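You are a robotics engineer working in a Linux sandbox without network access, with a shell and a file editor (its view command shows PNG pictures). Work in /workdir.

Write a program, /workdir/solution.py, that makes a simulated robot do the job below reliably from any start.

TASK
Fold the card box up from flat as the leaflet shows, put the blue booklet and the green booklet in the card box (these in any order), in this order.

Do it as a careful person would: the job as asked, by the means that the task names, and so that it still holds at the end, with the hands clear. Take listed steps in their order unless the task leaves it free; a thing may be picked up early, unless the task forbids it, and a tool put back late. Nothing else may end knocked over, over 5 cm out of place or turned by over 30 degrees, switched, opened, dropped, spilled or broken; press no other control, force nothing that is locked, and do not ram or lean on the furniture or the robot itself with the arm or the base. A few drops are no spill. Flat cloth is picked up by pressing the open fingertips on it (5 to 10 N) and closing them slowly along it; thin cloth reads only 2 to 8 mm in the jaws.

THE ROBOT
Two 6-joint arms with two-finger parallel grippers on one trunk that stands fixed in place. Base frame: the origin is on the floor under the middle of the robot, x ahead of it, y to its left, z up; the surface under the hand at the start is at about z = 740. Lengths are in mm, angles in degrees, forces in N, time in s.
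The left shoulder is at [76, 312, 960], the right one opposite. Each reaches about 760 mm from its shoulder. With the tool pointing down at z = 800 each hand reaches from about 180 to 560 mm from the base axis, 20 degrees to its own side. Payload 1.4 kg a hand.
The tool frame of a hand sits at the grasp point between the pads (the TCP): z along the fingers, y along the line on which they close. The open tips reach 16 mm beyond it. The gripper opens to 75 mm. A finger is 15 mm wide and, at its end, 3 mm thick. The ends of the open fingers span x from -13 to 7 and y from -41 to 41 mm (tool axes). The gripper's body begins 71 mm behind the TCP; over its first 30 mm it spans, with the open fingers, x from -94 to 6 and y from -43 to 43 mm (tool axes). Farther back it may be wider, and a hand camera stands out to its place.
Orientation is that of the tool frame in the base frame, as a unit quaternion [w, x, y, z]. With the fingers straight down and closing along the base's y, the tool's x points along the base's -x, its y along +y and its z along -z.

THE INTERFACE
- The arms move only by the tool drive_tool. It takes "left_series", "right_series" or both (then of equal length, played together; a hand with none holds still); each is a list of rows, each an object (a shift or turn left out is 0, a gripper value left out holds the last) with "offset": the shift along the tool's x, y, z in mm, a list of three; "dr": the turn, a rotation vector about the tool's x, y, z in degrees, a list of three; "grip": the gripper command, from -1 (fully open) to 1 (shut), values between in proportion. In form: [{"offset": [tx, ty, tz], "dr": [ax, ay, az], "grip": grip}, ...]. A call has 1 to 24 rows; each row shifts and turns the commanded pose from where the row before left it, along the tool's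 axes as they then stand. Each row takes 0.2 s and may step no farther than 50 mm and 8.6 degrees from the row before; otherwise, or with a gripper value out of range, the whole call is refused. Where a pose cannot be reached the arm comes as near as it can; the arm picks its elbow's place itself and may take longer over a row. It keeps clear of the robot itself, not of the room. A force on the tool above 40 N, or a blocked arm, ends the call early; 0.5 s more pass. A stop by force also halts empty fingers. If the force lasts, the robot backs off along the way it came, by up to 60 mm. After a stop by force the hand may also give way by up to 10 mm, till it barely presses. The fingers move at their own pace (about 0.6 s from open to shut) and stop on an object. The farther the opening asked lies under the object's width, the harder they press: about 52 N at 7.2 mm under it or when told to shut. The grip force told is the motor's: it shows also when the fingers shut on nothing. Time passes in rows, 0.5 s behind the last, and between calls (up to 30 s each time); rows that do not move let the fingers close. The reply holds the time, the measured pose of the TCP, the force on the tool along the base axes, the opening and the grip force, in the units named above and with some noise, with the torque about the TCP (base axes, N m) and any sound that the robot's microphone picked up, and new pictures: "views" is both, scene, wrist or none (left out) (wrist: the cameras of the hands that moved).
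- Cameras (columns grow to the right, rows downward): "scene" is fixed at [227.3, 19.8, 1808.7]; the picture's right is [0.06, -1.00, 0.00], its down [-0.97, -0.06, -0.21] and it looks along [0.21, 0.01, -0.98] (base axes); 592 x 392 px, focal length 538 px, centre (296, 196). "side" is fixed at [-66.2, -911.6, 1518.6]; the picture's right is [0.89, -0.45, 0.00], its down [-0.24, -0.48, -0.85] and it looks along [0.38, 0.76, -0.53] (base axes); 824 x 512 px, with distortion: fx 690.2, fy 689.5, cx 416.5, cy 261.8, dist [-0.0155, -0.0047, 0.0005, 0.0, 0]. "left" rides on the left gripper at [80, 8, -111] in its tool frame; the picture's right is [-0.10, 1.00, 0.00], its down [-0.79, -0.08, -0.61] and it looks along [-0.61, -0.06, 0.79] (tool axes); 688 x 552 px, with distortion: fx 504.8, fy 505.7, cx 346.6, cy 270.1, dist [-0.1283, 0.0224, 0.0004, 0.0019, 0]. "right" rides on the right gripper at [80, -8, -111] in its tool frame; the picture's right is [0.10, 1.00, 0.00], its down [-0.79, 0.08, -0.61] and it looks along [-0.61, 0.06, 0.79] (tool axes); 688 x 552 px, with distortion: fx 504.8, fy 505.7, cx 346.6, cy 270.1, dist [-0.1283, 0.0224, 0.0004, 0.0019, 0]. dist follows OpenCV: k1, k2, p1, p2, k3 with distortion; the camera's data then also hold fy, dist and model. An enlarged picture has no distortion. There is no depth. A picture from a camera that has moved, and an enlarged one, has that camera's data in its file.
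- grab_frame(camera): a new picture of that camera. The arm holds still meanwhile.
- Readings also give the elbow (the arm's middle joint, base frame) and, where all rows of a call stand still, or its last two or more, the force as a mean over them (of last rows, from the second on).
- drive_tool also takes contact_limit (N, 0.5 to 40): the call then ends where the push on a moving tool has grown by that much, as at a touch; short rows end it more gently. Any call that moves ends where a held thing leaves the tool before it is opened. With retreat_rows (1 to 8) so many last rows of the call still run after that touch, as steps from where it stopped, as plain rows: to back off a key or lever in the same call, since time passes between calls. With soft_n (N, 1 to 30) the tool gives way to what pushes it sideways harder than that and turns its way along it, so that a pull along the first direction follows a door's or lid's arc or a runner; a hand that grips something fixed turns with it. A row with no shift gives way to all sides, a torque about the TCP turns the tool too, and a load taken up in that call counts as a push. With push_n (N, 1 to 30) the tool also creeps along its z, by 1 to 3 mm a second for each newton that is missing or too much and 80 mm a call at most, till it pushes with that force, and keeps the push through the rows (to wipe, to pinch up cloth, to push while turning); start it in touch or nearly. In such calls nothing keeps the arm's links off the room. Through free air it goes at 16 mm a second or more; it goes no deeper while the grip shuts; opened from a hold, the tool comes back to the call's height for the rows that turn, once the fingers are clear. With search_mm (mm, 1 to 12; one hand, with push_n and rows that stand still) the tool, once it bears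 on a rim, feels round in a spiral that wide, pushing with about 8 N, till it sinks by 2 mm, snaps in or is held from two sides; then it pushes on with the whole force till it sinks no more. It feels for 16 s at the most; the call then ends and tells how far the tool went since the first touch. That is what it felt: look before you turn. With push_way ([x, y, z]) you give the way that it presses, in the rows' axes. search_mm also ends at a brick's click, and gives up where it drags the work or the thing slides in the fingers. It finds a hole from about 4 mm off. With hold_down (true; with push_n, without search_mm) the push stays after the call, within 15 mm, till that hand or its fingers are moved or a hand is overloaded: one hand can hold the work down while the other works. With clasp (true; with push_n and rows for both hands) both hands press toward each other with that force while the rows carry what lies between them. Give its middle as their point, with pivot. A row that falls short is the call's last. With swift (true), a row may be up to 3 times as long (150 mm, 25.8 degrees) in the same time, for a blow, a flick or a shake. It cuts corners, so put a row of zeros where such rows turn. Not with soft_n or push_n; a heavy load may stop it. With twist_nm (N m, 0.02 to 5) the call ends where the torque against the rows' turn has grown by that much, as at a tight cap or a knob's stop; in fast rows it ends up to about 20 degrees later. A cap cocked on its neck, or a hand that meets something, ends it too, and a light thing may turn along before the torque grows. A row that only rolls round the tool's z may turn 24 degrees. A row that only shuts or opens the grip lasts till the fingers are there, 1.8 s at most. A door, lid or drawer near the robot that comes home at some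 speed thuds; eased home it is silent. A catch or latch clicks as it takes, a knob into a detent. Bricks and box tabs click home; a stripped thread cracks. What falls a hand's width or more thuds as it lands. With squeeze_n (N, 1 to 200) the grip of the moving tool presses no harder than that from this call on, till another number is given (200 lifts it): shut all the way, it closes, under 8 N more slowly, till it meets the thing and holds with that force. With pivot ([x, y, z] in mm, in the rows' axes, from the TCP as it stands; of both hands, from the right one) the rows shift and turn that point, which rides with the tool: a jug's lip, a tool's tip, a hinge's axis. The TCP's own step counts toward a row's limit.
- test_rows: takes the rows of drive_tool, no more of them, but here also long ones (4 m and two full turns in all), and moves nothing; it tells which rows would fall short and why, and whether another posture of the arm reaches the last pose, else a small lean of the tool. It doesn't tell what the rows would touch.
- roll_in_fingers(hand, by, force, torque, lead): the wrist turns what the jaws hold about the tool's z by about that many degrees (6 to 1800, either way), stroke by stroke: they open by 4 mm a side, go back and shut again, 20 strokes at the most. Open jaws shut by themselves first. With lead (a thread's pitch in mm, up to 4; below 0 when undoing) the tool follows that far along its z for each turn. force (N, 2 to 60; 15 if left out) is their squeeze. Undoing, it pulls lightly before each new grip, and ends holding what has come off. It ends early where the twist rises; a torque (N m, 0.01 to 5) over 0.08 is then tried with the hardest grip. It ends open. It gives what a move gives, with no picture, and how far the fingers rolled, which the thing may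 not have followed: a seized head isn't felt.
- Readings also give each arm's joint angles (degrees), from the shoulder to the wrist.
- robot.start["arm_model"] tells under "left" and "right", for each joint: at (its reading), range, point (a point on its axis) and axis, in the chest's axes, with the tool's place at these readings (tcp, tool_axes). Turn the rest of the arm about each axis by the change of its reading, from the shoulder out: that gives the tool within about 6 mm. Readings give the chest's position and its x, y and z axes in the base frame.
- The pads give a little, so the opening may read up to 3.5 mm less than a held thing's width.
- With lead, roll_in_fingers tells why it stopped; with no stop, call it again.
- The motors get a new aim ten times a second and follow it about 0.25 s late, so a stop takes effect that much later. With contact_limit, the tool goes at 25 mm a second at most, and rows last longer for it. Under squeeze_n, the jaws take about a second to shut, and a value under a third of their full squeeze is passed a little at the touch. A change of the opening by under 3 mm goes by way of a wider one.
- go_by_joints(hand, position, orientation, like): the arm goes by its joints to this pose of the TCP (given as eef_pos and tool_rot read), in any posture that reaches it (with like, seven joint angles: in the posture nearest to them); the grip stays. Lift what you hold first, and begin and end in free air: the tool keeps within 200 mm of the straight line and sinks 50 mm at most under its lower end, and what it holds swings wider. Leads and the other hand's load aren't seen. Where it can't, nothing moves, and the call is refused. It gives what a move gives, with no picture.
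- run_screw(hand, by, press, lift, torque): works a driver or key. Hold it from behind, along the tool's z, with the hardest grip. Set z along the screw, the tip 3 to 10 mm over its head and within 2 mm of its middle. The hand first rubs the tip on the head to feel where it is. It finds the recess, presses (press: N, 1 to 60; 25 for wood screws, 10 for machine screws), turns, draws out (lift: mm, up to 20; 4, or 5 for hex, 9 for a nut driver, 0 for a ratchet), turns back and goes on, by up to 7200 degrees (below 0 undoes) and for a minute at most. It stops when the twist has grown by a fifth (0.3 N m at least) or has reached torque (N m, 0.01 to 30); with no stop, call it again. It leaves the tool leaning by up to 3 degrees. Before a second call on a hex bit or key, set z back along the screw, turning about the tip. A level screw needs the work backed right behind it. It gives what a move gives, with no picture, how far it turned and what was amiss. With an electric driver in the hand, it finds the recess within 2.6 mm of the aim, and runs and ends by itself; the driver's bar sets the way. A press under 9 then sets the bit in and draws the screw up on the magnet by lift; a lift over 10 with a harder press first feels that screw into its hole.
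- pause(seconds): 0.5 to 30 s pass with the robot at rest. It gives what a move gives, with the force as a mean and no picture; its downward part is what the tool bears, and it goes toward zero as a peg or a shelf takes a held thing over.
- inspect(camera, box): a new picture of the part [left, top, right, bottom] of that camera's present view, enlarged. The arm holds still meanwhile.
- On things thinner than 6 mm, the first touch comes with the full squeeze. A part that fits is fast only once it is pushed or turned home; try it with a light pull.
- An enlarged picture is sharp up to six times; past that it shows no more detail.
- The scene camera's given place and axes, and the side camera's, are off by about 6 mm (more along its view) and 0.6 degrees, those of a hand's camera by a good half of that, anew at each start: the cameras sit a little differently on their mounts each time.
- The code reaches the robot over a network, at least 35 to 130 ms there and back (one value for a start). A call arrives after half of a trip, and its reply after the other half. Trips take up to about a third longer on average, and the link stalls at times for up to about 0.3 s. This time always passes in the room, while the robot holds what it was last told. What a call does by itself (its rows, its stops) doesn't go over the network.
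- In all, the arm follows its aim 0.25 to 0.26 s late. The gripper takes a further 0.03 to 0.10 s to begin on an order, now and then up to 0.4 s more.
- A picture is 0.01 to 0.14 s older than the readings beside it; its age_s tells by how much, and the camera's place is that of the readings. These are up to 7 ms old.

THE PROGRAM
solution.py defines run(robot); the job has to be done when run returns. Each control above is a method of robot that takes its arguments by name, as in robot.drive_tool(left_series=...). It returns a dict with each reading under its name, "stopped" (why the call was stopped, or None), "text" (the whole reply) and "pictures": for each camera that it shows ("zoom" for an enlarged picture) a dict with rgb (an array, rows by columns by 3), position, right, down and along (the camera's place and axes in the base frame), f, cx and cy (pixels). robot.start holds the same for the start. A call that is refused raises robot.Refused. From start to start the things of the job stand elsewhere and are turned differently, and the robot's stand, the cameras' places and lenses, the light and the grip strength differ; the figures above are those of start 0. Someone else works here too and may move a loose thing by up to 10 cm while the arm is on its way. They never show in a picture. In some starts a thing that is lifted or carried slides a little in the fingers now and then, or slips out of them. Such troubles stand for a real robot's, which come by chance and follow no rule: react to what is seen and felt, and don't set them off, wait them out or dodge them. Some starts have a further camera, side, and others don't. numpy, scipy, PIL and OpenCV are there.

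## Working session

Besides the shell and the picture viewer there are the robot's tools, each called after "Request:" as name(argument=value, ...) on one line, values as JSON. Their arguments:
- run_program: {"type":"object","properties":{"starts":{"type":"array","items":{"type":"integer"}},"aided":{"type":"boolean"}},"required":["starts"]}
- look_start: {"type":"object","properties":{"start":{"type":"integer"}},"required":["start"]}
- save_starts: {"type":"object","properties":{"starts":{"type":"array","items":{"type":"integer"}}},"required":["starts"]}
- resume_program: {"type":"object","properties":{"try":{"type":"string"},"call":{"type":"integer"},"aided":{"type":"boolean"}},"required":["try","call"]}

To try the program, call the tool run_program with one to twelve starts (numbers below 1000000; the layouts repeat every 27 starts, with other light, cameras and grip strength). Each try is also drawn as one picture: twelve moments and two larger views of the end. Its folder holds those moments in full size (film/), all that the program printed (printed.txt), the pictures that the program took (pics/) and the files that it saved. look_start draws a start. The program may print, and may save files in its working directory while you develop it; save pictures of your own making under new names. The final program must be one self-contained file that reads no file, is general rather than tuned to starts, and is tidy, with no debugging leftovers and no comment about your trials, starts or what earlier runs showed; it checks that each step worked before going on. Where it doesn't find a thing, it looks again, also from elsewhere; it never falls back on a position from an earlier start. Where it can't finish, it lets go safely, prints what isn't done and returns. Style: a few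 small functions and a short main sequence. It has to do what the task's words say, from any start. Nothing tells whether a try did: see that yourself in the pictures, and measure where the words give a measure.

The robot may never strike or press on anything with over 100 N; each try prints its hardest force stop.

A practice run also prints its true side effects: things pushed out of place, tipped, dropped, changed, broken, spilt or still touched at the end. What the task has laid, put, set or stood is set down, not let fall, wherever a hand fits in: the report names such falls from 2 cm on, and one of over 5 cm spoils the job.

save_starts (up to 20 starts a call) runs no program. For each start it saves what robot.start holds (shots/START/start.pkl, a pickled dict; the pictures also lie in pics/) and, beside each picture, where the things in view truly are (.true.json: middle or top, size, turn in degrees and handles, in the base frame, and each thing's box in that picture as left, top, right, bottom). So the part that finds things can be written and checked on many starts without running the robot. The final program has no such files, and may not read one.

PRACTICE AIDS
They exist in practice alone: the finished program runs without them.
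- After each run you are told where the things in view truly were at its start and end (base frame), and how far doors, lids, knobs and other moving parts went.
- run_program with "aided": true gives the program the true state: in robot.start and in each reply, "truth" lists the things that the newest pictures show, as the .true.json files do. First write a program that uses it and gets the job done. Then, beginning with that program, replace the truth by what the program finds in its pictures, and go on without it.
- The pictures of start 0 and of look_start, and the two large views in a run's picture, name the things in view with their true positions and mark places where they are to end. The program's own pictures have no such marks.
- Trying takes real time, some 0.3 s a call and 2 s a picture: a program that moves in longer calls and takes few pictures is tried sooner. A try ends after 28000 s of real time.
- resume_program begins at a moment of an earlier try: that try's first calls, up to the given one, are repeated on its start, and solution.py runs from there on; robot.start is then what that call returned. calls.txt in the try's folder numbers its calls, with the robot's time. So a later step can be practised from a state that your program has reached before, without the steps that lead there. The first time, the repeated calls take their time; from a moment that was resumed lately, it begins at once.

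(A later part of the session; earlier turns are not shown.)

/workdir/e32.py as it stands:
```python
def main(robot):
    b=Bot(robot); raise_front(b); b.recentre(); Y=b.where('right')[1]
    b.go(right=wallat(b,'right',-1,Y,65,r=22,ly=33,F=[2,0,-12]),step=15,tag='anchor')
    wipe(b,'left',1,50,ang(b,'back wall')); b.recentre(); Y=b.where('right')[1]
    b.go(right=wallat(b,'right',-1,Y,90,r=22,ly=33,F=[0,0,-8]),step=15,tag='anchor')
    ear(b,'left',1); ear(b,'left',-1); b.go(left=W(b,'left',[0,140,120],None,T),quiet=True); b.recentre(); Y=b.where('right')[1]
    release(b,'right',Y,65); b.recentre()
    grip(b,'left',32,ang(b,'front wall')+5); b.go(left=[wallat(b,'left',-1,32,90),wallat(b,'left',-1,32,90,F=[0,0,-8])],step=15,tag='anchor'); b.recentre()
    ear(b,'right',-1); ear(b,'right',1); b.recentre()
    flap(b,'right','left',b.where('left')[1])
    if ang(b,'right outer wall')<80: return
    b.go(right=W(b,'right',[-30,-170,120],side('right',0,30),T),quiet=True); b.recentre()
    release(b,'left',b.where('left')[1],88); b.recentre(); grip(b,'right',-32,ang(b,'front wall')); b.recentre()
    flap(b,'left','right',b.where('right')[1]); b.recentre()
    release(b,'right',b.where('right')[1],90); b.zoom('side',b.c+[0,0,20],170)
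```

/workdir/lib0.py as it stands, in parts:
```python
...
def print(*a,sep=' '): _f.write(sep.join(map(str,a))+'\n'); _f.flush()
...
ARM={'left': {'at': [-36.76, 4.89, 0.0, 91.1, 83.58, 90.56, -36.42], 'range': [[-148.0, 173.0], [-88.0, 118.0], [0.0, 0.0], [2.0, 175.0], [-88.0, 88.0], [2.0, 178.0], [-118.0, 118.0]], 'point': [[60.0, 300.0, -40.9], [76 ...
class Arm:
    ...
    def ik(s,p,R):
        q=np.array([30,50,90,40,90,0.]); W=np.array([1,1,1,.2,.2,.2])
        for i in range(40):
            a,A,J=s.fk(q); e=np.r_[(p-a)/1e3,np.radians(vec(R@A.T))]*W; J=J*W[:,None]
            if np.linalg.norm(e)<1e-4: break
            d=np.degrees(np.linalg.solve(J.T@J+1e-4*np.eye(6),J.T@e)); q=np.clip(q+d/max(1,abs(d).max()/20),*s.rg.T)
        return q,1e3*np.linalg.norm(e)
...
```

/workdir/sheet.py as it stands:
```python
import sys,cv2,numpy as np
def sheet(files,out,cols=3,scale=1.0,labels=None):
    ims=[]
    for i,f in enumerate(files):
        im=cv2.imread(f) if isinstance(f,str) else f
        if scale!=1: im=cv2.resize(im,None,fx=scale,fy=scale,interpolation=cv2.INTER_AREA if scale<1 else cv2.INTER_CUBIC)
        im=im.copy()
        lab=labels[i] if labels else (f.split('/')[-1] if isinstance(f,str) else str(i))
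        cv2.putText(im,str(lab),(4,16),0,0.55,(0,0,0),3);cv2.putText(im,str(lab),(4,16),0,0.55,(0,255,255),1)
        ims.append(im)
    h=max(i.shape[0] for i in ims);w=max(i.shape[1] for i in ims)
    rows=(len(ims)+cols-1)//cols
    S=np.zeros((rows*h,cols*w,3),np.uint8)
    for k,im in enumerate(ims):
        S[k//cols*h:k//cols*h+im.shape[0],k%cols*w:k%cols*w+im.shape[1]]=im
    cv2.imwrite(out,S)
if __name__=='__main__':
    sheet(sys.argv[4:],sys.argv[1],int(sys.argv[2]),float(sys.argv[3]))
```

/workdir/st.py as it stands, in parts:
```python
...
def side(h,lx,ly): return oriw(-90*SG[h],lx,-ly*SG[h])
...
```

```bash
cd /workdir
cat > dry.py <<'E'
import os; os.chdir('/tmp')
exec(open('/workdir/lib0.py').read()); exec(open('/workdir/st.py').read())
import builtins; print=builtins.print
A={h:Arm(ARM[h]) for h in ARM}
def q(h,c,pos,R,tip):
    a,e=A[h].ik(np.array([*c,752.])+pos-R@np.array(tip,float),R); return a.round(),round(e,1)
E
python3 - <<'E'
exec(open('/workdir/dry.py').read())
for c in ((378,25),(350,25),(350,90),(350,-30)):
  for lx in (0,-17):
    for h,sy in (('left',1),('right',-1)):
        print(c,lx,h,*[q(h,c,np.array([98,sy*110,z]),side(h,lx,ly),[-2,0,16]) for z,ly in ((70,32),(12,32),(70,15))])
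E
```

```text
(378, 25) 0 left (array([14, 38, 87, 46, 59, -74]), np.float64(0.1)) (array([14, 44, 92, 35, 59, -74]), np.float64(0.1)) (array([21, 42, 79, 54, 76, -68]), np.float64(0.0))
(378, 25) 0 right (array([20, 41, 84, 43, 60, -66]), np.float64(0.0)) (array([20, 46, 88, 33, 60, -66]), np.float64(0.0)) (array([27, 46, 71, 56, 77, -63]), np.float64(0.0))
(378, 25) -17 left (array([13, 57, 56, 76, 55, -75]), np.float64(0.0)) (array([13, 61, 61, 67, 55, -75]), np.float64(0.0)) (array([19, 65, 39, 88, 70, -71]), np.float64(0.1))
(378, 25) -17 right (array([18, 60, 50, 75, 54, -68]), np.float64(0.0)) (array([18, 64, 56, 65, 54, -68]), np.float64(0.0)) (array([24, 76, 16, 88, 69, -65]), np.float64(50.3))
(350, 25) 0 left (array([15, 33, 97, 41, 59, -72]), np.float64(0.1)) (array([15, 39, 101, 30, 59, -72]), np.float64(0.1)) (array([22, 36, 88, 49, 76, -67]), np.float64(0.0))
(350, 25) 0 right (array([22, 35, 93, 39, 60, -65]), np.float64(0.0)) (array([22, 41, 97, 28, 60, -65]), np.float64(0.0)) (array([28, 40, 81, 51, 77, -61]), np.float64(0.0))
(350, 25) -17 left (array([13, 49, 70, 69, 55, -74]), np.float64(0.0)) (array([13, 54, 75, 59, 55, -74]), np.float64(0.0)) (array([20, 55, 58, 78, 70, -70]), np.float64(0.1))
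(350, 25) -17 right (array([19, 51, 66, 67, 54, -67]), np.float64(0.1)) (array([19, 56, 71, 57, 54, -67]), np.float64(0.0)) (array([25, 60, 47, 81, 69, -64]), np.float64(0.0))
(350, 90) 0 left (array([6, 32, 98, 46, 58, -83]), np.float64(0.0)) (array([6, 38, 102, 36, 58, -83]), np.float64(0.0)) (array([14, 33, 94, 49, 75, -76]), np.float64(0.0))
(350, 90) 0 right (array([29, 40, 85, 38, 63, -56]), np.float64(0.0)) (array([29, 46, 90, 27, 63, -56]), np.float64(0.0)) (array([35, 48, 68, 55, 78, -54]), np.float64(0.1))
(350, 90) -17 left (array([5, 48, 72, 73, 57, -84]), np.float64(0.0)) (array([5, 54, 76, 64, 57, -84]), np.float64(0.0)) (array([12, 50, 66, 77, 72, -78]), np.float64(0.0))
(350, 90) -17 right (array([26, 57, 56, 66, 54, -58]), np.float64(0.0)) (array([26, 61, 61, 57, 54, -58]), np.float64(0.0)) (array([32, 75, 17, 88, 68, -57]), np.float64(40.5))
(350, -30) 0 left (array([22, 35, 93, 38, 61, -64]), np.float64(0.0)) (array([22, 42, 97, 28, 61, -64]), np.float64(0.0)) (array([29, 41, 81, 51, 77, -60]), np.float64(0.1))
(350, -30) 0 right (array([14, 33, 97, 41, 59, -73]), np.float64(0.1)) (array([14, 39, 101, 31, 59, -73]), np.float64(0.1)) (array([22, 36, 89, 49, 76, -68]), np.float64(0.0))
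(350, -30) -17 left (array([20, 52, 66, 66, 54, -66]), np.float64(0.0)) (array([20, 57, 70, 57, 54, -66]), np.float64(0.0)) (array([26, 61, 46, 82, 69, -64]), np.float64(0.0))
(350, -30) -17 right (array([13, 49, 71, 69, 55, -75]), np.float64(0.0)) (array([13, 54, 75, 60, 55, -75]), np.float64(0.0)) (array([19, 54, 59, 78, 70, -71]), np.float64(0.1))
```

```bash
cd /workdir && ls && wc -l lib0.py st.py e32.py
```

```text
dry.py
e1.py
e10.py
e11.py
e12.py
e13.py
e14.py
e15.py
e16.py
e17.py
e18.py
e19.py
e2.py
e20.py
e21.py
e22.py
e23.py
e24.py
e25.py
e26.py
e27.py
e28.py
e29.py
e3.py
e30.py
e31.py
e32.py
e4.py
e5.py
e6.py
e7.py
e8.py
e9.py
fit0.py
geo.py
idk.py
kin.py
last.sh
lib0.py
pics
rect.py
res.py
runs
sheet.py
shots
solution.py
st.py
start0
view
  144 lib0.py
  103 st.py
   15 e32.py
  262 total
```

```bash
cd /workdir && cat lib0.py && cat st.py && cat e32.py && cat res.py && cat last.sh
```

```text
import numpy as np, pickle, re
from scipy.spatial.transform import Rotation as Rot
np.set_printoptions(linewidth=200,formatter={'float':lambda x:'%g'%(round(x,1)+0)})
_f=open('log.txt','w')
def print(*a,sep=' '): _f.write(sep.join(map(str,a))+'\n'); _f.flush()
DOWN=np.diag([-1.,1,-1])
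def rv(v): return Rot.from_rotvec(np.radians(v)).as_matrix()
def vec(R): return np.degrees(Rot.from_matrix(R).as_rotvec())
def ori(yaw=0,lx=0,ly=0): return rv([ly,-lx,0])@rv([0,0,yaw])@DOWN
def oriw(yaw=0,lx=0,ly=0): return rv([0,-lx,0])@rv([ly,0,0])@rv([0,0,yaw])@DOWN
def orie(yaw=0,lx=0,ly=0): return rv([ly,0,0])@rv([0,-lx,0])@rv([0,0,yaw])@DOWN
def gr(mm): return 1-mm/37.5
class Short(Exception): pass
def run(robot):
    try: main(robot)
    except Short: pass
    finally: pickle.dump(HIST,open('hist.pkl','wb'))
HIST={}; STATE=None
class Bot:
    def __init__(s,robot):
        s.robot=robot; s.r=robot.start; s.n=0; s.truth={}; s.note(robot.start)
        s.cmd={h:s.pose(h) for h in ('left','right')}; s.tip={h:np.array([0,0,16.]) for h in s.cmd}; s.c=np.array(s.truth['card box']['centre'][:2]+[752.])
        if STATE: s.n,s.cmd,s.c,s.Rb,s.nom,s.tip=pickle.loads(STATE)
    def note(s,r):
        if 'left_eef_pos' in r: s.r=r
        for t in r.get('truth',[]): s.truth[t['name']]=t
        for l in r['text'].split('\n'):
            if not re.match(r'taken|stops so far|time_s|(left|right)_|chest|stopped|\w+ joints allow|.*times; it has|truth',l) and l.strip():
                print('   NOTE',l[:200]); m=re.search(r'short by ([\d.]+) mm and ([\d.]+)',l)
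                if m: raise Short
    def pose(s,h):
        w,x,y,z=s.r[h+'_tool_rot']; return np.array(s.r[h+'_eef_pos']),Rot.from_quat([x,y,z,w]).as_matrix()
    def rows(s,h,way,step=40,turn=8,grip=None):
        p,R=s.cmd[h]; out=[]
        for q,Q,*g in way:
            if g and g[0] is not None: grip=g[0]
            q=np.array(q,float); Q=R if Q is None else Q
            d=vec(R.T@Q); n=int(max(1,np.ceil(np.linalg.norm(q-p)/step),np.ceil(np.linalg.norm(d)/turn)))
            dp=(q-p)/n
            for i in range(n):
                row={'offset':(R.T@dp).tolist(),'dr':(d/n).tolist()}
                if grip is not None: row['grip']=grip
                p=p+dp; R=R@rv(d/n); out.append((row,(p,R)))
        return out
    def go(s,step=40,turn=8,grip=None,tag='',quiet=False,**kw):
        ways={h:kw.pop(h) for h in ('left','right') if h in kw}
        S={h:s.rows(h,w if isinstance(w,list) else [w],step,turn,grip) for h,w in ways.items()}
        n=max(map(len,S.values())); c0=dict(s.cmd)
        for h in S: S[h]+=[({'offset':[0,0,0]},S[h][-1][1])]*(n-len(S[h]))
        for i in range(0,n,24):
            r=s.robot.drive_tool(**{h+'_series':[x[0] for x in S[h][i:i+24]] for h in S},**kw); s.note(r); s.n+=1
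            for h in S: s.cmd[h]=S[h][i:i+24][-1][1]
            if r['stopped']:
                print('   STOP',r['stopped'][11:60]) if 'as was asked' not in r['stopped'] else 0
                k=int(re.search(r'row (\d+)',r['stopped']).group(1))-1+i
                for h in S:
                    a,A=S[h][k-1][1] if k else c0[h]; e=S[h][k][1][0]-a
                    t=np.clip((s.pose(h)[0]-a)@e/(e@e+1e-9),-5,1)
                    s.cmd[h]=(a+t*e,A) if 'on the row' in r['stopped'] else s.pose(h)
                break
            if 0: pass
        HIST[s.n]=pickle.dumps((s.n,s.cmd,s.c,s.Rb,s.nom,s.tip))
        if r['stopped'] and 'as was asked' not in r['stopped']: s.show(h,'ABORT'); raise Short
        if not quiet:
            for h in S: s.show(h,tag)
        return r
    def show(s,h,tag=''):
        p,R=s.pose(h); q,Q=s.cmd[h]
        print(s.n,tag,h[0],s.where(h).round(),'e',(p-q).round(),'F',np.array(s.r[h+'_contact_force']).round(),'op',round(s.r[h+'_opening']),[v for k,v in s.r.items() if 'sound' in k or 'heard' in k] or '',s.angles())
    def angles(s):
        o=[]
        for n,t in s.truth.items():
            if 'now' in t and abs(t['now'])>1.5 and s.only in n+' ': o.append(''.join(w[0] for w in n.split()[2:])+'=%d'%t['now'])
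        b=s.truth.get('card box')
        return ' '.join(o)+' box %d %d %d y%d t%d'%(*(np.array(b['centre'])-s.c),b['yaw']+90,b['tilt'])
    def grab(s,c):
        r=s.robot.grab_frame(camera=c); s.note(r); s.n+=1; return r['pictures'][c]
    def zoom(s,c,P,rad):
        cam=s.robot.start['pictures'][c] if c in s.robot.start['pictures'] and c in ('side','scene') else s.grab(c)
        q=np.array([cam['right'],cam['down'],cam['along']])@(np.array(P)-cam['position'])
        u,v=cam['f']*q[:2]/q[2]+[cam['cx'],cam['cy']]; w=cam['f']*rad/q[2]; H,W=cam['rgb'].shape[:2]
        r=s.robot.inspect(camera=c,box=[int(max(0,u-w)),int(max(0,v-w*.66)),int(min(W,u+w)),int(min(H,v+w*.66))]); s.note(r); s.n+=1
        return r['pictures']['zoom']
    def hold(s,h,n=8):
        R=s.cmd[h][1]
        r=s.robot.drive_tool(**{h+'_series':[{'offset':[0,0,0]}]*3},push_n=n,push_way=(R.T@[0,0,-1]).tolist(),hold_down=True); s.note(r); s.n+=1
        s.show(h,'hold')
    def touch(s,h,d=(0,0,-40),lim=5):
        return s.go(**{h:(s.cmd[h][0]+d,None)},contact_limit=lim,step=4,tag='touch')
    def at(s,h,q,R=None):
        R=s.cmd[h][1] if R is None else R
        return s.c+s.Rb@q-R@s.tip[h],R
    def to(s,h,*qs,R=None,**kw):
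        return s.go(**{h:[s.at(h,np.array(q,float),R) for q in qs]},**kw)
    def where(s,h):
        p,R=s.pose(h); return s.Rb.T@(p+R@s.tip[h]-s.c)
    def push(s,h,d,n,way=(0,0,-1),step=8,tag='push',**kw):
        R=s.cmd[h][1]; way=np.array(way,float); way/=np.linalg.norm(way)
        r=s.go(**{h:[s.cmd[h]]*2+[(s.cmd[h][0]+d,None)]},push_n=n,push_way=(R.T@way).tolist(),step=step,tag=tag,**kw)
        if 'chest axes' in r['text'] and r['text'].split('chest axes')[1].count('\n'): print('   ',r['text'].split('chest axes')[1].split('\n',1)[1][:200])
        return r
    def recentre(s):
        s.c=np.array(s.truth['card box']['centre'][:2]+[752.]); s.Rb=rv([0,0,s.truth['card box']['yaw']+90])
    Rb=np.eye(3); only=''
    def atf(s,h,q,F=(0,0,0),R=None,M=(0,0,0)):
        if not hasattr(s,'arm'): s.arm={k:Arm(ARM[k]) for k in s.cmd}
        R=s.nom[h] if R is None else R; s.nom[h]=R
        p,R=s.at(h,np.array(q,float),s.Rb@R); F=s.Rb@np.array(F,float)
        return s.arm[h].loaded(p,R,F,np.cross(R@s.tip[h]/1e3,F)+s.Rb@M)
    nom={}
    def tof(s,h,q,F=(0,0,0),R=None,M=(0,0,0),**kw):
        return s.go(**{h:s.atf(h,q,F,R,M)},**kw)
ARM={'left': {'at': [-36.76, 4.89, 0.0, 91.1, 83.58, 90.56, -36.42], 'range': [[-148.0, 173.0], [-88.0, 118.0], [0.0, 0.0], [2.0, 175.0], [-88.0, 88.0], [2.0, 178.0], [-118.0, 118.0]], 'point': [[60.0, 300.0, -40.9], [76.0, 311.9, 0.0], [76.0, 311.9, 0.0], [94.1, 325.4, 263.0], [294.3, 475.0, 297.1], [326.4, 499.0, 223.4], [294.8, 475.8, 187.8]], 'axis': [[0.0, 0.0, -1.0], [-0.5984, 0.8012, 0.0], [0.0, 0.0, 0.0], [-0.5984, 0.8012, 0.0], [-0.5984, 0.8012, 0.0], [0.8012, 0.5984, 0.0075], [-0.0001, -0.0123, 0.9999]], 'slides': [False, False, False, False, False, False, False], 'tcp': [250.8, 477.1, 56.8], 'tool_axes': [[-1.0, -0.0059, -0.0002],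 [-0.0059, 0.9999, 0.0123], [0.0001, 0.0123, -0.9999]]}, 'right': {'at': [31.43, 16.24, 0.0, 89.53, 74.4, 90.2, 31.22], 'range': [[-148.0, 173.0], [-88.0, 118.0], [0.0, 0.0], [2.0, 175.0], [-88.0, 88.0], [2.0, 178.0], [-118.0, 118.0]], 'point': [[60.0, -300.0, -40.9], [77.1, -289.6, 0.0], [77.1, -289.6, 0.0], [140.1, -251.0, 253.5], [355.2, -119.6, 244.6], [388.7, -99.1, 170.5], [355.0, -119.9, 135.3]], 'axis': [[0.0, 0.0, 1.0], [-0.5214, 0.8533, 0.0], [0.0, 0.0, 0.0], [-0.5214, 0.8533, 0.0], [-0.5214, 0.8533, 0.0], [-0.8533, -0.5214, 0.0029], [-0.0006, -0.0045, -1.0]], 'slides': [False, False, False, False, False, False, False], 'tcp': [310.9, -120.6, 4.4], 'tool_axes': [[-1.0, -0.0037, 0.0007], [-0.0037, 1.0, -0.0045], [-0.0006, -0.0045, -1.0]]}}
class Arm:
    K=np.array([80,80,80,10,10,10.])
    def __init__(s,m):
        J=[0,1,3,4,5,6]; s.a=np.array(m['axis'])[J]; s.a/=np.linalg.norm(s.a,axis=1)[:,None]
        s.p=np.array(m['point'])[J]+[0,0,960]; s.at=np.array(m['at'])[J]; s.rg=np.array(m['range'])[J]
        s.tcp=np.array(m['tcp'])+[0,0,960]; s.R=Rot.from_matrix(np.array(m['tool_axes']).T).as_matrix(); s.q=np.array([30,50,90,40,90,0.])
    def fk(s,q):
        R=np.eye(3); t=np.zeros(3); A=[];P=[]
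        for a,p,d in zip(s.a,s.p,q-s.at):
            A.append(R@a); P.append(R@p+t); r=rv(a*d); t=R@(p-r@p)+t; R=R@r
        p=R@s.tcp+t; A=np.array(A)
        return p,R@s.R,np.c_[np.cross(A,p-P)/1e3,A].T
    def ik(s,p,R):
        q=np.array([30,50,90,40,90,0.]); W=np.array([1,1,1,.2,.2,.2])
        for i in range(40):
            a,A,J=s.fk(q); e=np.r_[(p-a)/1e3,np.radians(vec(R@A.T))]*W; J=J*W[:,None]
            if np.linalg.norm(e)<1e-4: break
            d=np.degrees(np.linalg.solve(J.T@J+1e-4*np.eye(6),J.T@e)); q=np.clip(q+d/max(1,abs(d).max()/20),*s.rg.T)
        return q,1e3*np.linalg.norm(e)
    def loaded(s,p,R,F,M):
        q,e=s.ik(p,R); a,A,J=s.fk(q); b,B,_=s.fk(q+np.degrees(J.T@np.r_[F,M]/s.K))
        return p+b-a,B@A.T@R

def W(b,h,q,R,tip,F=(0,0,0),op=None,M=(0,0,0)):
    b.tip[h]=np.array(tip,float)
    return (*b.atf(h,q,F,R,M),None if op is None else gr(op))
def cs(a): a=np.radians(a); return np.cos(a),np.sin(a)
def load(b,h):
    A=b.arm[h]; q,_=A.ik(*b.pose(h)); qc,_=A.ik(*b.cmd[h]); p,R,J=A.fk(q); d=R@b.tip[h]/1e3
    Jt=J[:3]+np.cross(J[3:].T,d).T; tau=A.K*np.radians(qc-q); w=1/np.array([1,1,1,.25,.25,.25])
    return b.Rb.T@np.linalg.lstsq(Jt.T*w[:,None],tau*w,rcond=None)[0]
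SG={'left':1,'right':-1}
def side(h,lx,ly): return oriw(-90*SG[h],lx,-ly*SG[h])
def fing(h,s,op): return [5,s*SG[h]*op/2,16]   # pad of the finger on box side s (x sign)
T=[5,0,16]
def ang(b,n): return b.truth['card box '+n]['now']
def wait(b,t): b.note(b.robot.pause(seconds=t)); b.n+=1
def hold(b,h,x,y,P=15,fx=0,fy=0,ly=36):
    R=side(h,0,ly); b.go(**{h:[W(b,h,[x,y,75],R,T,op=0),W(b,h,[x,y,16],R,T)]},quiet=True)
    b.go(**{h:[W(b,h,[x,y,3],R,T),W(b,h,[x,y,3],R,T,F=[fx,fy,-P])]},step=8,tag='hold'); b.held=(x,y,R)
def unhold(b,h):
    x,y,R=b.held; b.go(**{h:[W(b,h,[x,y,10],R,T),W(b,h,[x,y,75],R,T),W(b,h,[x,y+SG[h]*90,110],R,T)]},step=25,quiet=True)
def wipe(b,h,s,Y,rest,al=8,op=40,r=33):
    R=side(h,-s*al,22); P=fing(h,s,op); ca,sa=cs(al); k=np.array([-s,1,1.]); D=48-r
    def pad(p,N):
        c,n=cs(p); return W(b,h,np.array([-63.5-48*c+D*sa,Y,1.4+48*n-D*ca])*k,R,P,F=N*np.array([1,0,.4*c])*k)
    def tip(p,r,N):
        c,n=cs(p); return W(b,h,np.array([-61.5-r*c,Y,1.4+r*n])*k+sh,R,P,F=N*np.array([n,0,c])*k)
    o_='left' if h=='right' else 'right'; a0=b.where(o_)
    c,n=cs(rest); x=s*(61.5+48*c+12)
    b.go(**{h:[W(b,h,[x,Y,75],R,P,op=op),W(b,h,[x,Y,max(7,48*n-14)],R,P)]},step=25,quiet=True)
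    b.go(**{h:[pad(p,1.5+2.5*i/4) for i,p in enumerate(np.linspace(rest,85,5))]},step=12,quiet=True)
    N=4; aim=None; rc=r; o=[]
    for i in range(22):
        sh=b.where(o_)-a0; sh[1:]=0; q=(b.where(h)-sh)*k+[61.5,0,-1.4]; rm=np.hypot(q[0],q[2]); p=np.degrees(np.arctan2(q[2],-q[0]))%360
        if aim: N=max(2,N+.22*np.radians(aim-p)*r); rc=np.clip(rc+.5*(r-rm),r-7,r+7)
        o.append('%d/%d r%d N%.0f'%(p,ang(b,'front wall' if s<0 else 'back wall'),rm,N))
        if p>150 or (N>9 and p>122) or N>13: break
        aim=p+11; b.go(**{h:tip(aim,rc,N)},step=15,quiet=True)
    print(*o,sep=' | ')
    for N in (14,20,26):
        q=(b.where(h)-sh)*k+[61.5,0,-1.4]; rm=np.hypot(q[0],q[2]); p=np.degrees(np.arctan2(q[2],-q[0]))%360
        c,n=cs(p+3); b.go(**{h:W(b,h,np.array([-61.5-34*c,Y,1.4+34*n])*k+sh,R,P,F=np.array([4.,0,-N])*k)},step=6,tag='N%d p%d r%d'%(N,p,rm))
        if p>165: break
    wait(b,4); b.show(h,'held')
    b.go(**{h:[tip(150,r,5),tip(120,r,2),tip(90,r,0),W(b,h,[s*78,Y,35],R,P),W(b,h,[s*78,Y,75],R,P),W(b,h,[s*78,Y+SG[h]*90,110],R,P)]},step=15,tag='rest')
def raise_front(b):
    b.recentre(); L=lambda *a,**k: W(b,'left',*a,**k); Rr=lambda *a,**k: W(b,'right',*a,**k)
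    Y=-32; ly=33
    b.go(right=([300,-250,880],oriw(90,4,3)),quiet=True)
    hold(b,'left',94,5,fx=-3,ly=33)
    def ff(t,N,T): c,s=cs(t); return np.array([N*c+T*s,0,-N*s+T*c])
    P=[5,37.5,16]; R0=oriw(90,5,ly)
    def pad(t,a,D,N):
        c,s=cs(t); ca,sa=cs(a)
        return Rr([61.5-171*c+D*sa,Y,171*s+z0-D*ca],oriw(90,a,ly),P,F=ff(t,N,min(2,.5+t/14)))
    for k in range(4):
        b.go(right=[Rr([-128,Y,40],R0,P,op=75),Rr([-125,Y,12],R0,P)],quiet=True); b.go(right=Rr([-122,Y,0],R0,P,F=[0,0,-3]),step=4,quiet=True)
        z0=b.where('right')[2]
        b.go(right=Rr([-110,Y,z0],R0,P,F=[5.5,0,-3]),step=5,quiet=True)
        b.go(right=[pad(t,5,0,N) for t,N in ((8,6),(21,7),(36,7))],step=50,tag='flick')
        b.go(right=[Rr([-125,Y,90],R0,P),Rr([-135,Y,20],oriw(90,12,ly),P)],step=30,quiet=True)
        t0=ang(b,'back wall')
        if t0>2: break
    else: raise Short
    D=min(20,171*cs(t0)[1]-3)
    b.go(right=[Rr([-122,Y,171*cs(t0)[1]+z0-D],None,P),pad(t0,12,D,3.5)],step=8,quiet=True)
    b.go(right=[pad(t0+(25-t0)*k/3,12+13*k/3,D,3.5) for k in (1,2,3)],step=25,quiet=True)
    b.go(right=[pad(31,29,D/2+14,2),pad(35,32,30,1),pad(38,35,32,0)],step=15,quiet=True)
    def wall(t,g,F=(0,0,0),op=None,dx=0,up=0,M=0):
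        c,s=cs(t); cg,sg=cs(g)
        return Rr([61.5+dx-123*c-22*cg,Y,z0+1.4+123*s+22*sg+up],oriw(90,90-g,ly),[5,0,16],F=F,op=op,M=(0,M,0))
    b.go(right=[wall(50,55,op=g) for g in (60,40,20,0,0,0,0)],tag='shut')
    if ang(b,'back wall')<35: raise Short
    b.go(right=[wall(58,66,F=ff(58,0,2)),wall(68,76,F=ff(68,0,2))],step=12,tag='68'); wait(b,3)
    b.go(right=[wall(58,64),wall(46,56)],step=15,quiet=True)
    b.go(left=[L([95,5,12],None,T),L([110,40,60],None,T),L([70,120,130],None,T)],step=25,quiet=True)
    dx=np.clip(378-b.c[0],-80,0)
    b.go(right=[wall(30,60,dx=dx/2),wall(15,65,dx=dx),wall(0,75,dx=dx,F=[0,0,-2]),wall(0,98,dx=dx,F=[0,0,-3])],step=15,tag='down'); wait(b,2)
def wallat(b,h,s,Y,g,r=20,up=0,F=(0,0,0),op=None,ly=36,dx=0):
    c,n=cs(g); return W(b,h,[s*(61.5+r*c)+dx,Y,1.4+r*n+up],side(h,s*(g-90),ly),T,F=F,op=op)
def ear(b,h,sx,t=1,op=56,g=88):
    sy=SG[h]; R=side(h,0,32); P=fing(h,-sx,op); P[0]=-2
    def at(p,z=24,r=38,off=9):
        c,s=cs(p); return W(b,h,[sx*(65-r*s+off*c),sy*(90+r*c+off*s),z],R,P,op=op)
    mid=lambda o,z=22,x=60: W(b,h,[sx*x,sy*62,z],R,[-2,0,16],op=o)
    p0=-45 if sx>0 else -15; b.go(**{h:[at(p0,75),at(p0)]},step=25,quiet=True)
    b.go(**{h:[at(p) for p in range(p0+15,121,15)]+[mid(op)]},step=12,tag='ear')
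    b.go(**{h:[mid(o) for o in (40,25,15,15,15)]},tag='pinch'); wait(b,t)
    b.go(**{h:[mid(o,x=64-o/2) for o in (20,35,45)]+[mid(45,30,x=39),mid(45,80,x=50)]},step=15,tag='rest')
def grip(b,h,Y,g,g2=88,P=8,s=-1):
    b.go(**{h:[wallat(b,h,s,Y,g,r=80,op=40),wallat(b,h,s,Y,g)]},step=20,quiet=True)
    b.go(**{h:[wallat(b,h,s,Y,g,op=o) for o in (25,12,0,0,0)]},tag='grip')
def release(b,h,Y,g,s=-1):
    b.go(**{h:[wallat(b,h,s,Y,g)]+[wallat(b,h,s,Y,g,op=o) for o in (15,30,30)]+[wallat(b,h,s,Y,g,r=80),W(b,h,[s*50,Y+SG[h]*110,120],None,T)]},step=20,tag='released')
def flap(b,h,A,YA,s=-1):
    sy=SG[h]; X=s*25
    def at(u,z,l,op=0,fu=0,fz=0):   # inner finger's tip
        return W(b,h,[X,sy*u,z],oriw(0,0,-l*sy),[0,-sy*op/2,16],F=[0,-sy*fu,fz],op=op)
    def out(u,z,l,op,fu=0,fz=0):   # outer finger's tip
        return W(b,h,[X,sy*u,z],oriw(0,0,-l*sy),[0,sy*op/2,16],F=[0,-sy*fu,fz],op=op)
    def go(*w,step=15,**k): b.go(**{h:list(w)},step=step,**k)
    zoom=lambda: b.zoom('side',b.c+[0,sy*80,30],120)
    go(at(170,110,10),at(214,70,45),at(214,14,45),step=30,quiet=True)
    b.go(**{A:wallat(b,A,s,YA,80,up=35)},step=15,tag='lift')
    go(at(210,10,45),at(180,10,45))
    b.go(**{A:[wallat(b,A,s,YA,80),wallat(b,A,s,YA,78,F=[0,0,-8])],h:[at(177,15,45),at(174,26,45,fu=.5,fz=1)]},step=15,quiet=True)
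    go(at(165,43,45,fu=1,fz=1),at(152,59,45,fu=1,fz=1),at(135,72,45,fu=1.5,fz=.5)); go(at(135,72,45,25,fu=1.5),*[at(135,72,45,50,fu=1.5)]*3,quiet=True)
    go(at(115,81,45,50,fu=2),at(96,83,45,50,fu=2.5))
    b.go(**{A:wallat(b,A,s,YA,92,F=[0,0,-8])},step=15,tag='upright')
    go(at(78,82,45,50,fu=2.5,fz=-1)); go(at(65,71,40,50,fu=2,fz=-3)); go(at(57,55,30,48,fu=1,fz=-4))
    go(out(96,28,20,44,1,-4)); go(out(96,26,10,40,1,-4))
    go(out(96,24,0,32,0,-3)); go(out(96,20,0,24,0,-3)); go(*[out(96,18,0,16,0,-3)]*3); go(*[out(95,18,0,0,0,-3)]*4); zoom()
    go(out(95,18,0,0,0,0),*[out(101,18,0,24)]*3); go(out(101,90,0,24)); zoom()
def main(robot):
    b=Bot(robot); raise_front(b); b.recentre(); Y=b.where('right')[1]
    b.go(right=wallat(b,'right',-1,Y,65,r=22,ly=33,F=[2,0,-12]),step=15,tag='anchor')
    wipe(b,'left',1,50,ang(b,'back wall')); b.recentre(); Y=b.where('right')[1]
    b.go(right=wallat(b,'right',-1,Y,90,r=22,ly=33,F=[0,0,-8]),step=15,tag='anchor')
    ear(b,'left',1); ear(b,'left',-1); b.go(left=W(b,'left',[0,140,120],None,T),quiet=True); b.recentre(); Y=b.where('right')[1]
    release(b,'right',Y,65); b.recentre()
    grip(b,'left',32,ang(b,'front wall')+5); b.go(left=[wallat(b,'left',-1,32,90),wallat(b,'left',-1,32,90,F=[0,0,-8])],step=15,tag='anchor'); b.recentre()
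    ear(b,'right',-1); ear(b,'right',1); b.recentre()
    flap(b,'right','left',b.where('left')[1])
    if ang(b,'right outer wall')<80: return
    b.go(right=W(b,'right',[-30,-170,120],side('right',0,30),T),quiet=True); b.recentre()
    release(b,'left',b.where('left')[1],88); b.recentre(); grip(b,'right',-32,ang(b,'front wall')); b.recentre()
    flap(b,'left','right',b.where('right')[1]); b.recentre()
    release(b,'right',b.where('right')[1],90); b.zoom('side',b.c+[0,0,20],170)
import sys,glob,pickle
H=pickle.load(open(glob.glob('runs/%s_*/hist.pkl'%sys.argv[1])[0],'rb')); print('STATE=%r'%H[int(sys.argv[2])])
#!/bin/bash
# usage: last.sh [cols scale]  -> prints log, makes sheet of pics
d=$(ls -d runs/* | tail -1); echo $d; cut -c1-220 $d/log.txt; tail -5 $d/printed.txt
f=$(ls $d/pics/*.png | grep -v /000_ | grep "${3:-zoom}" | sort); [ -n "$f" ] && python3 sheet.py view/a.png ${1:-4} ${2:-0.6} $f
```

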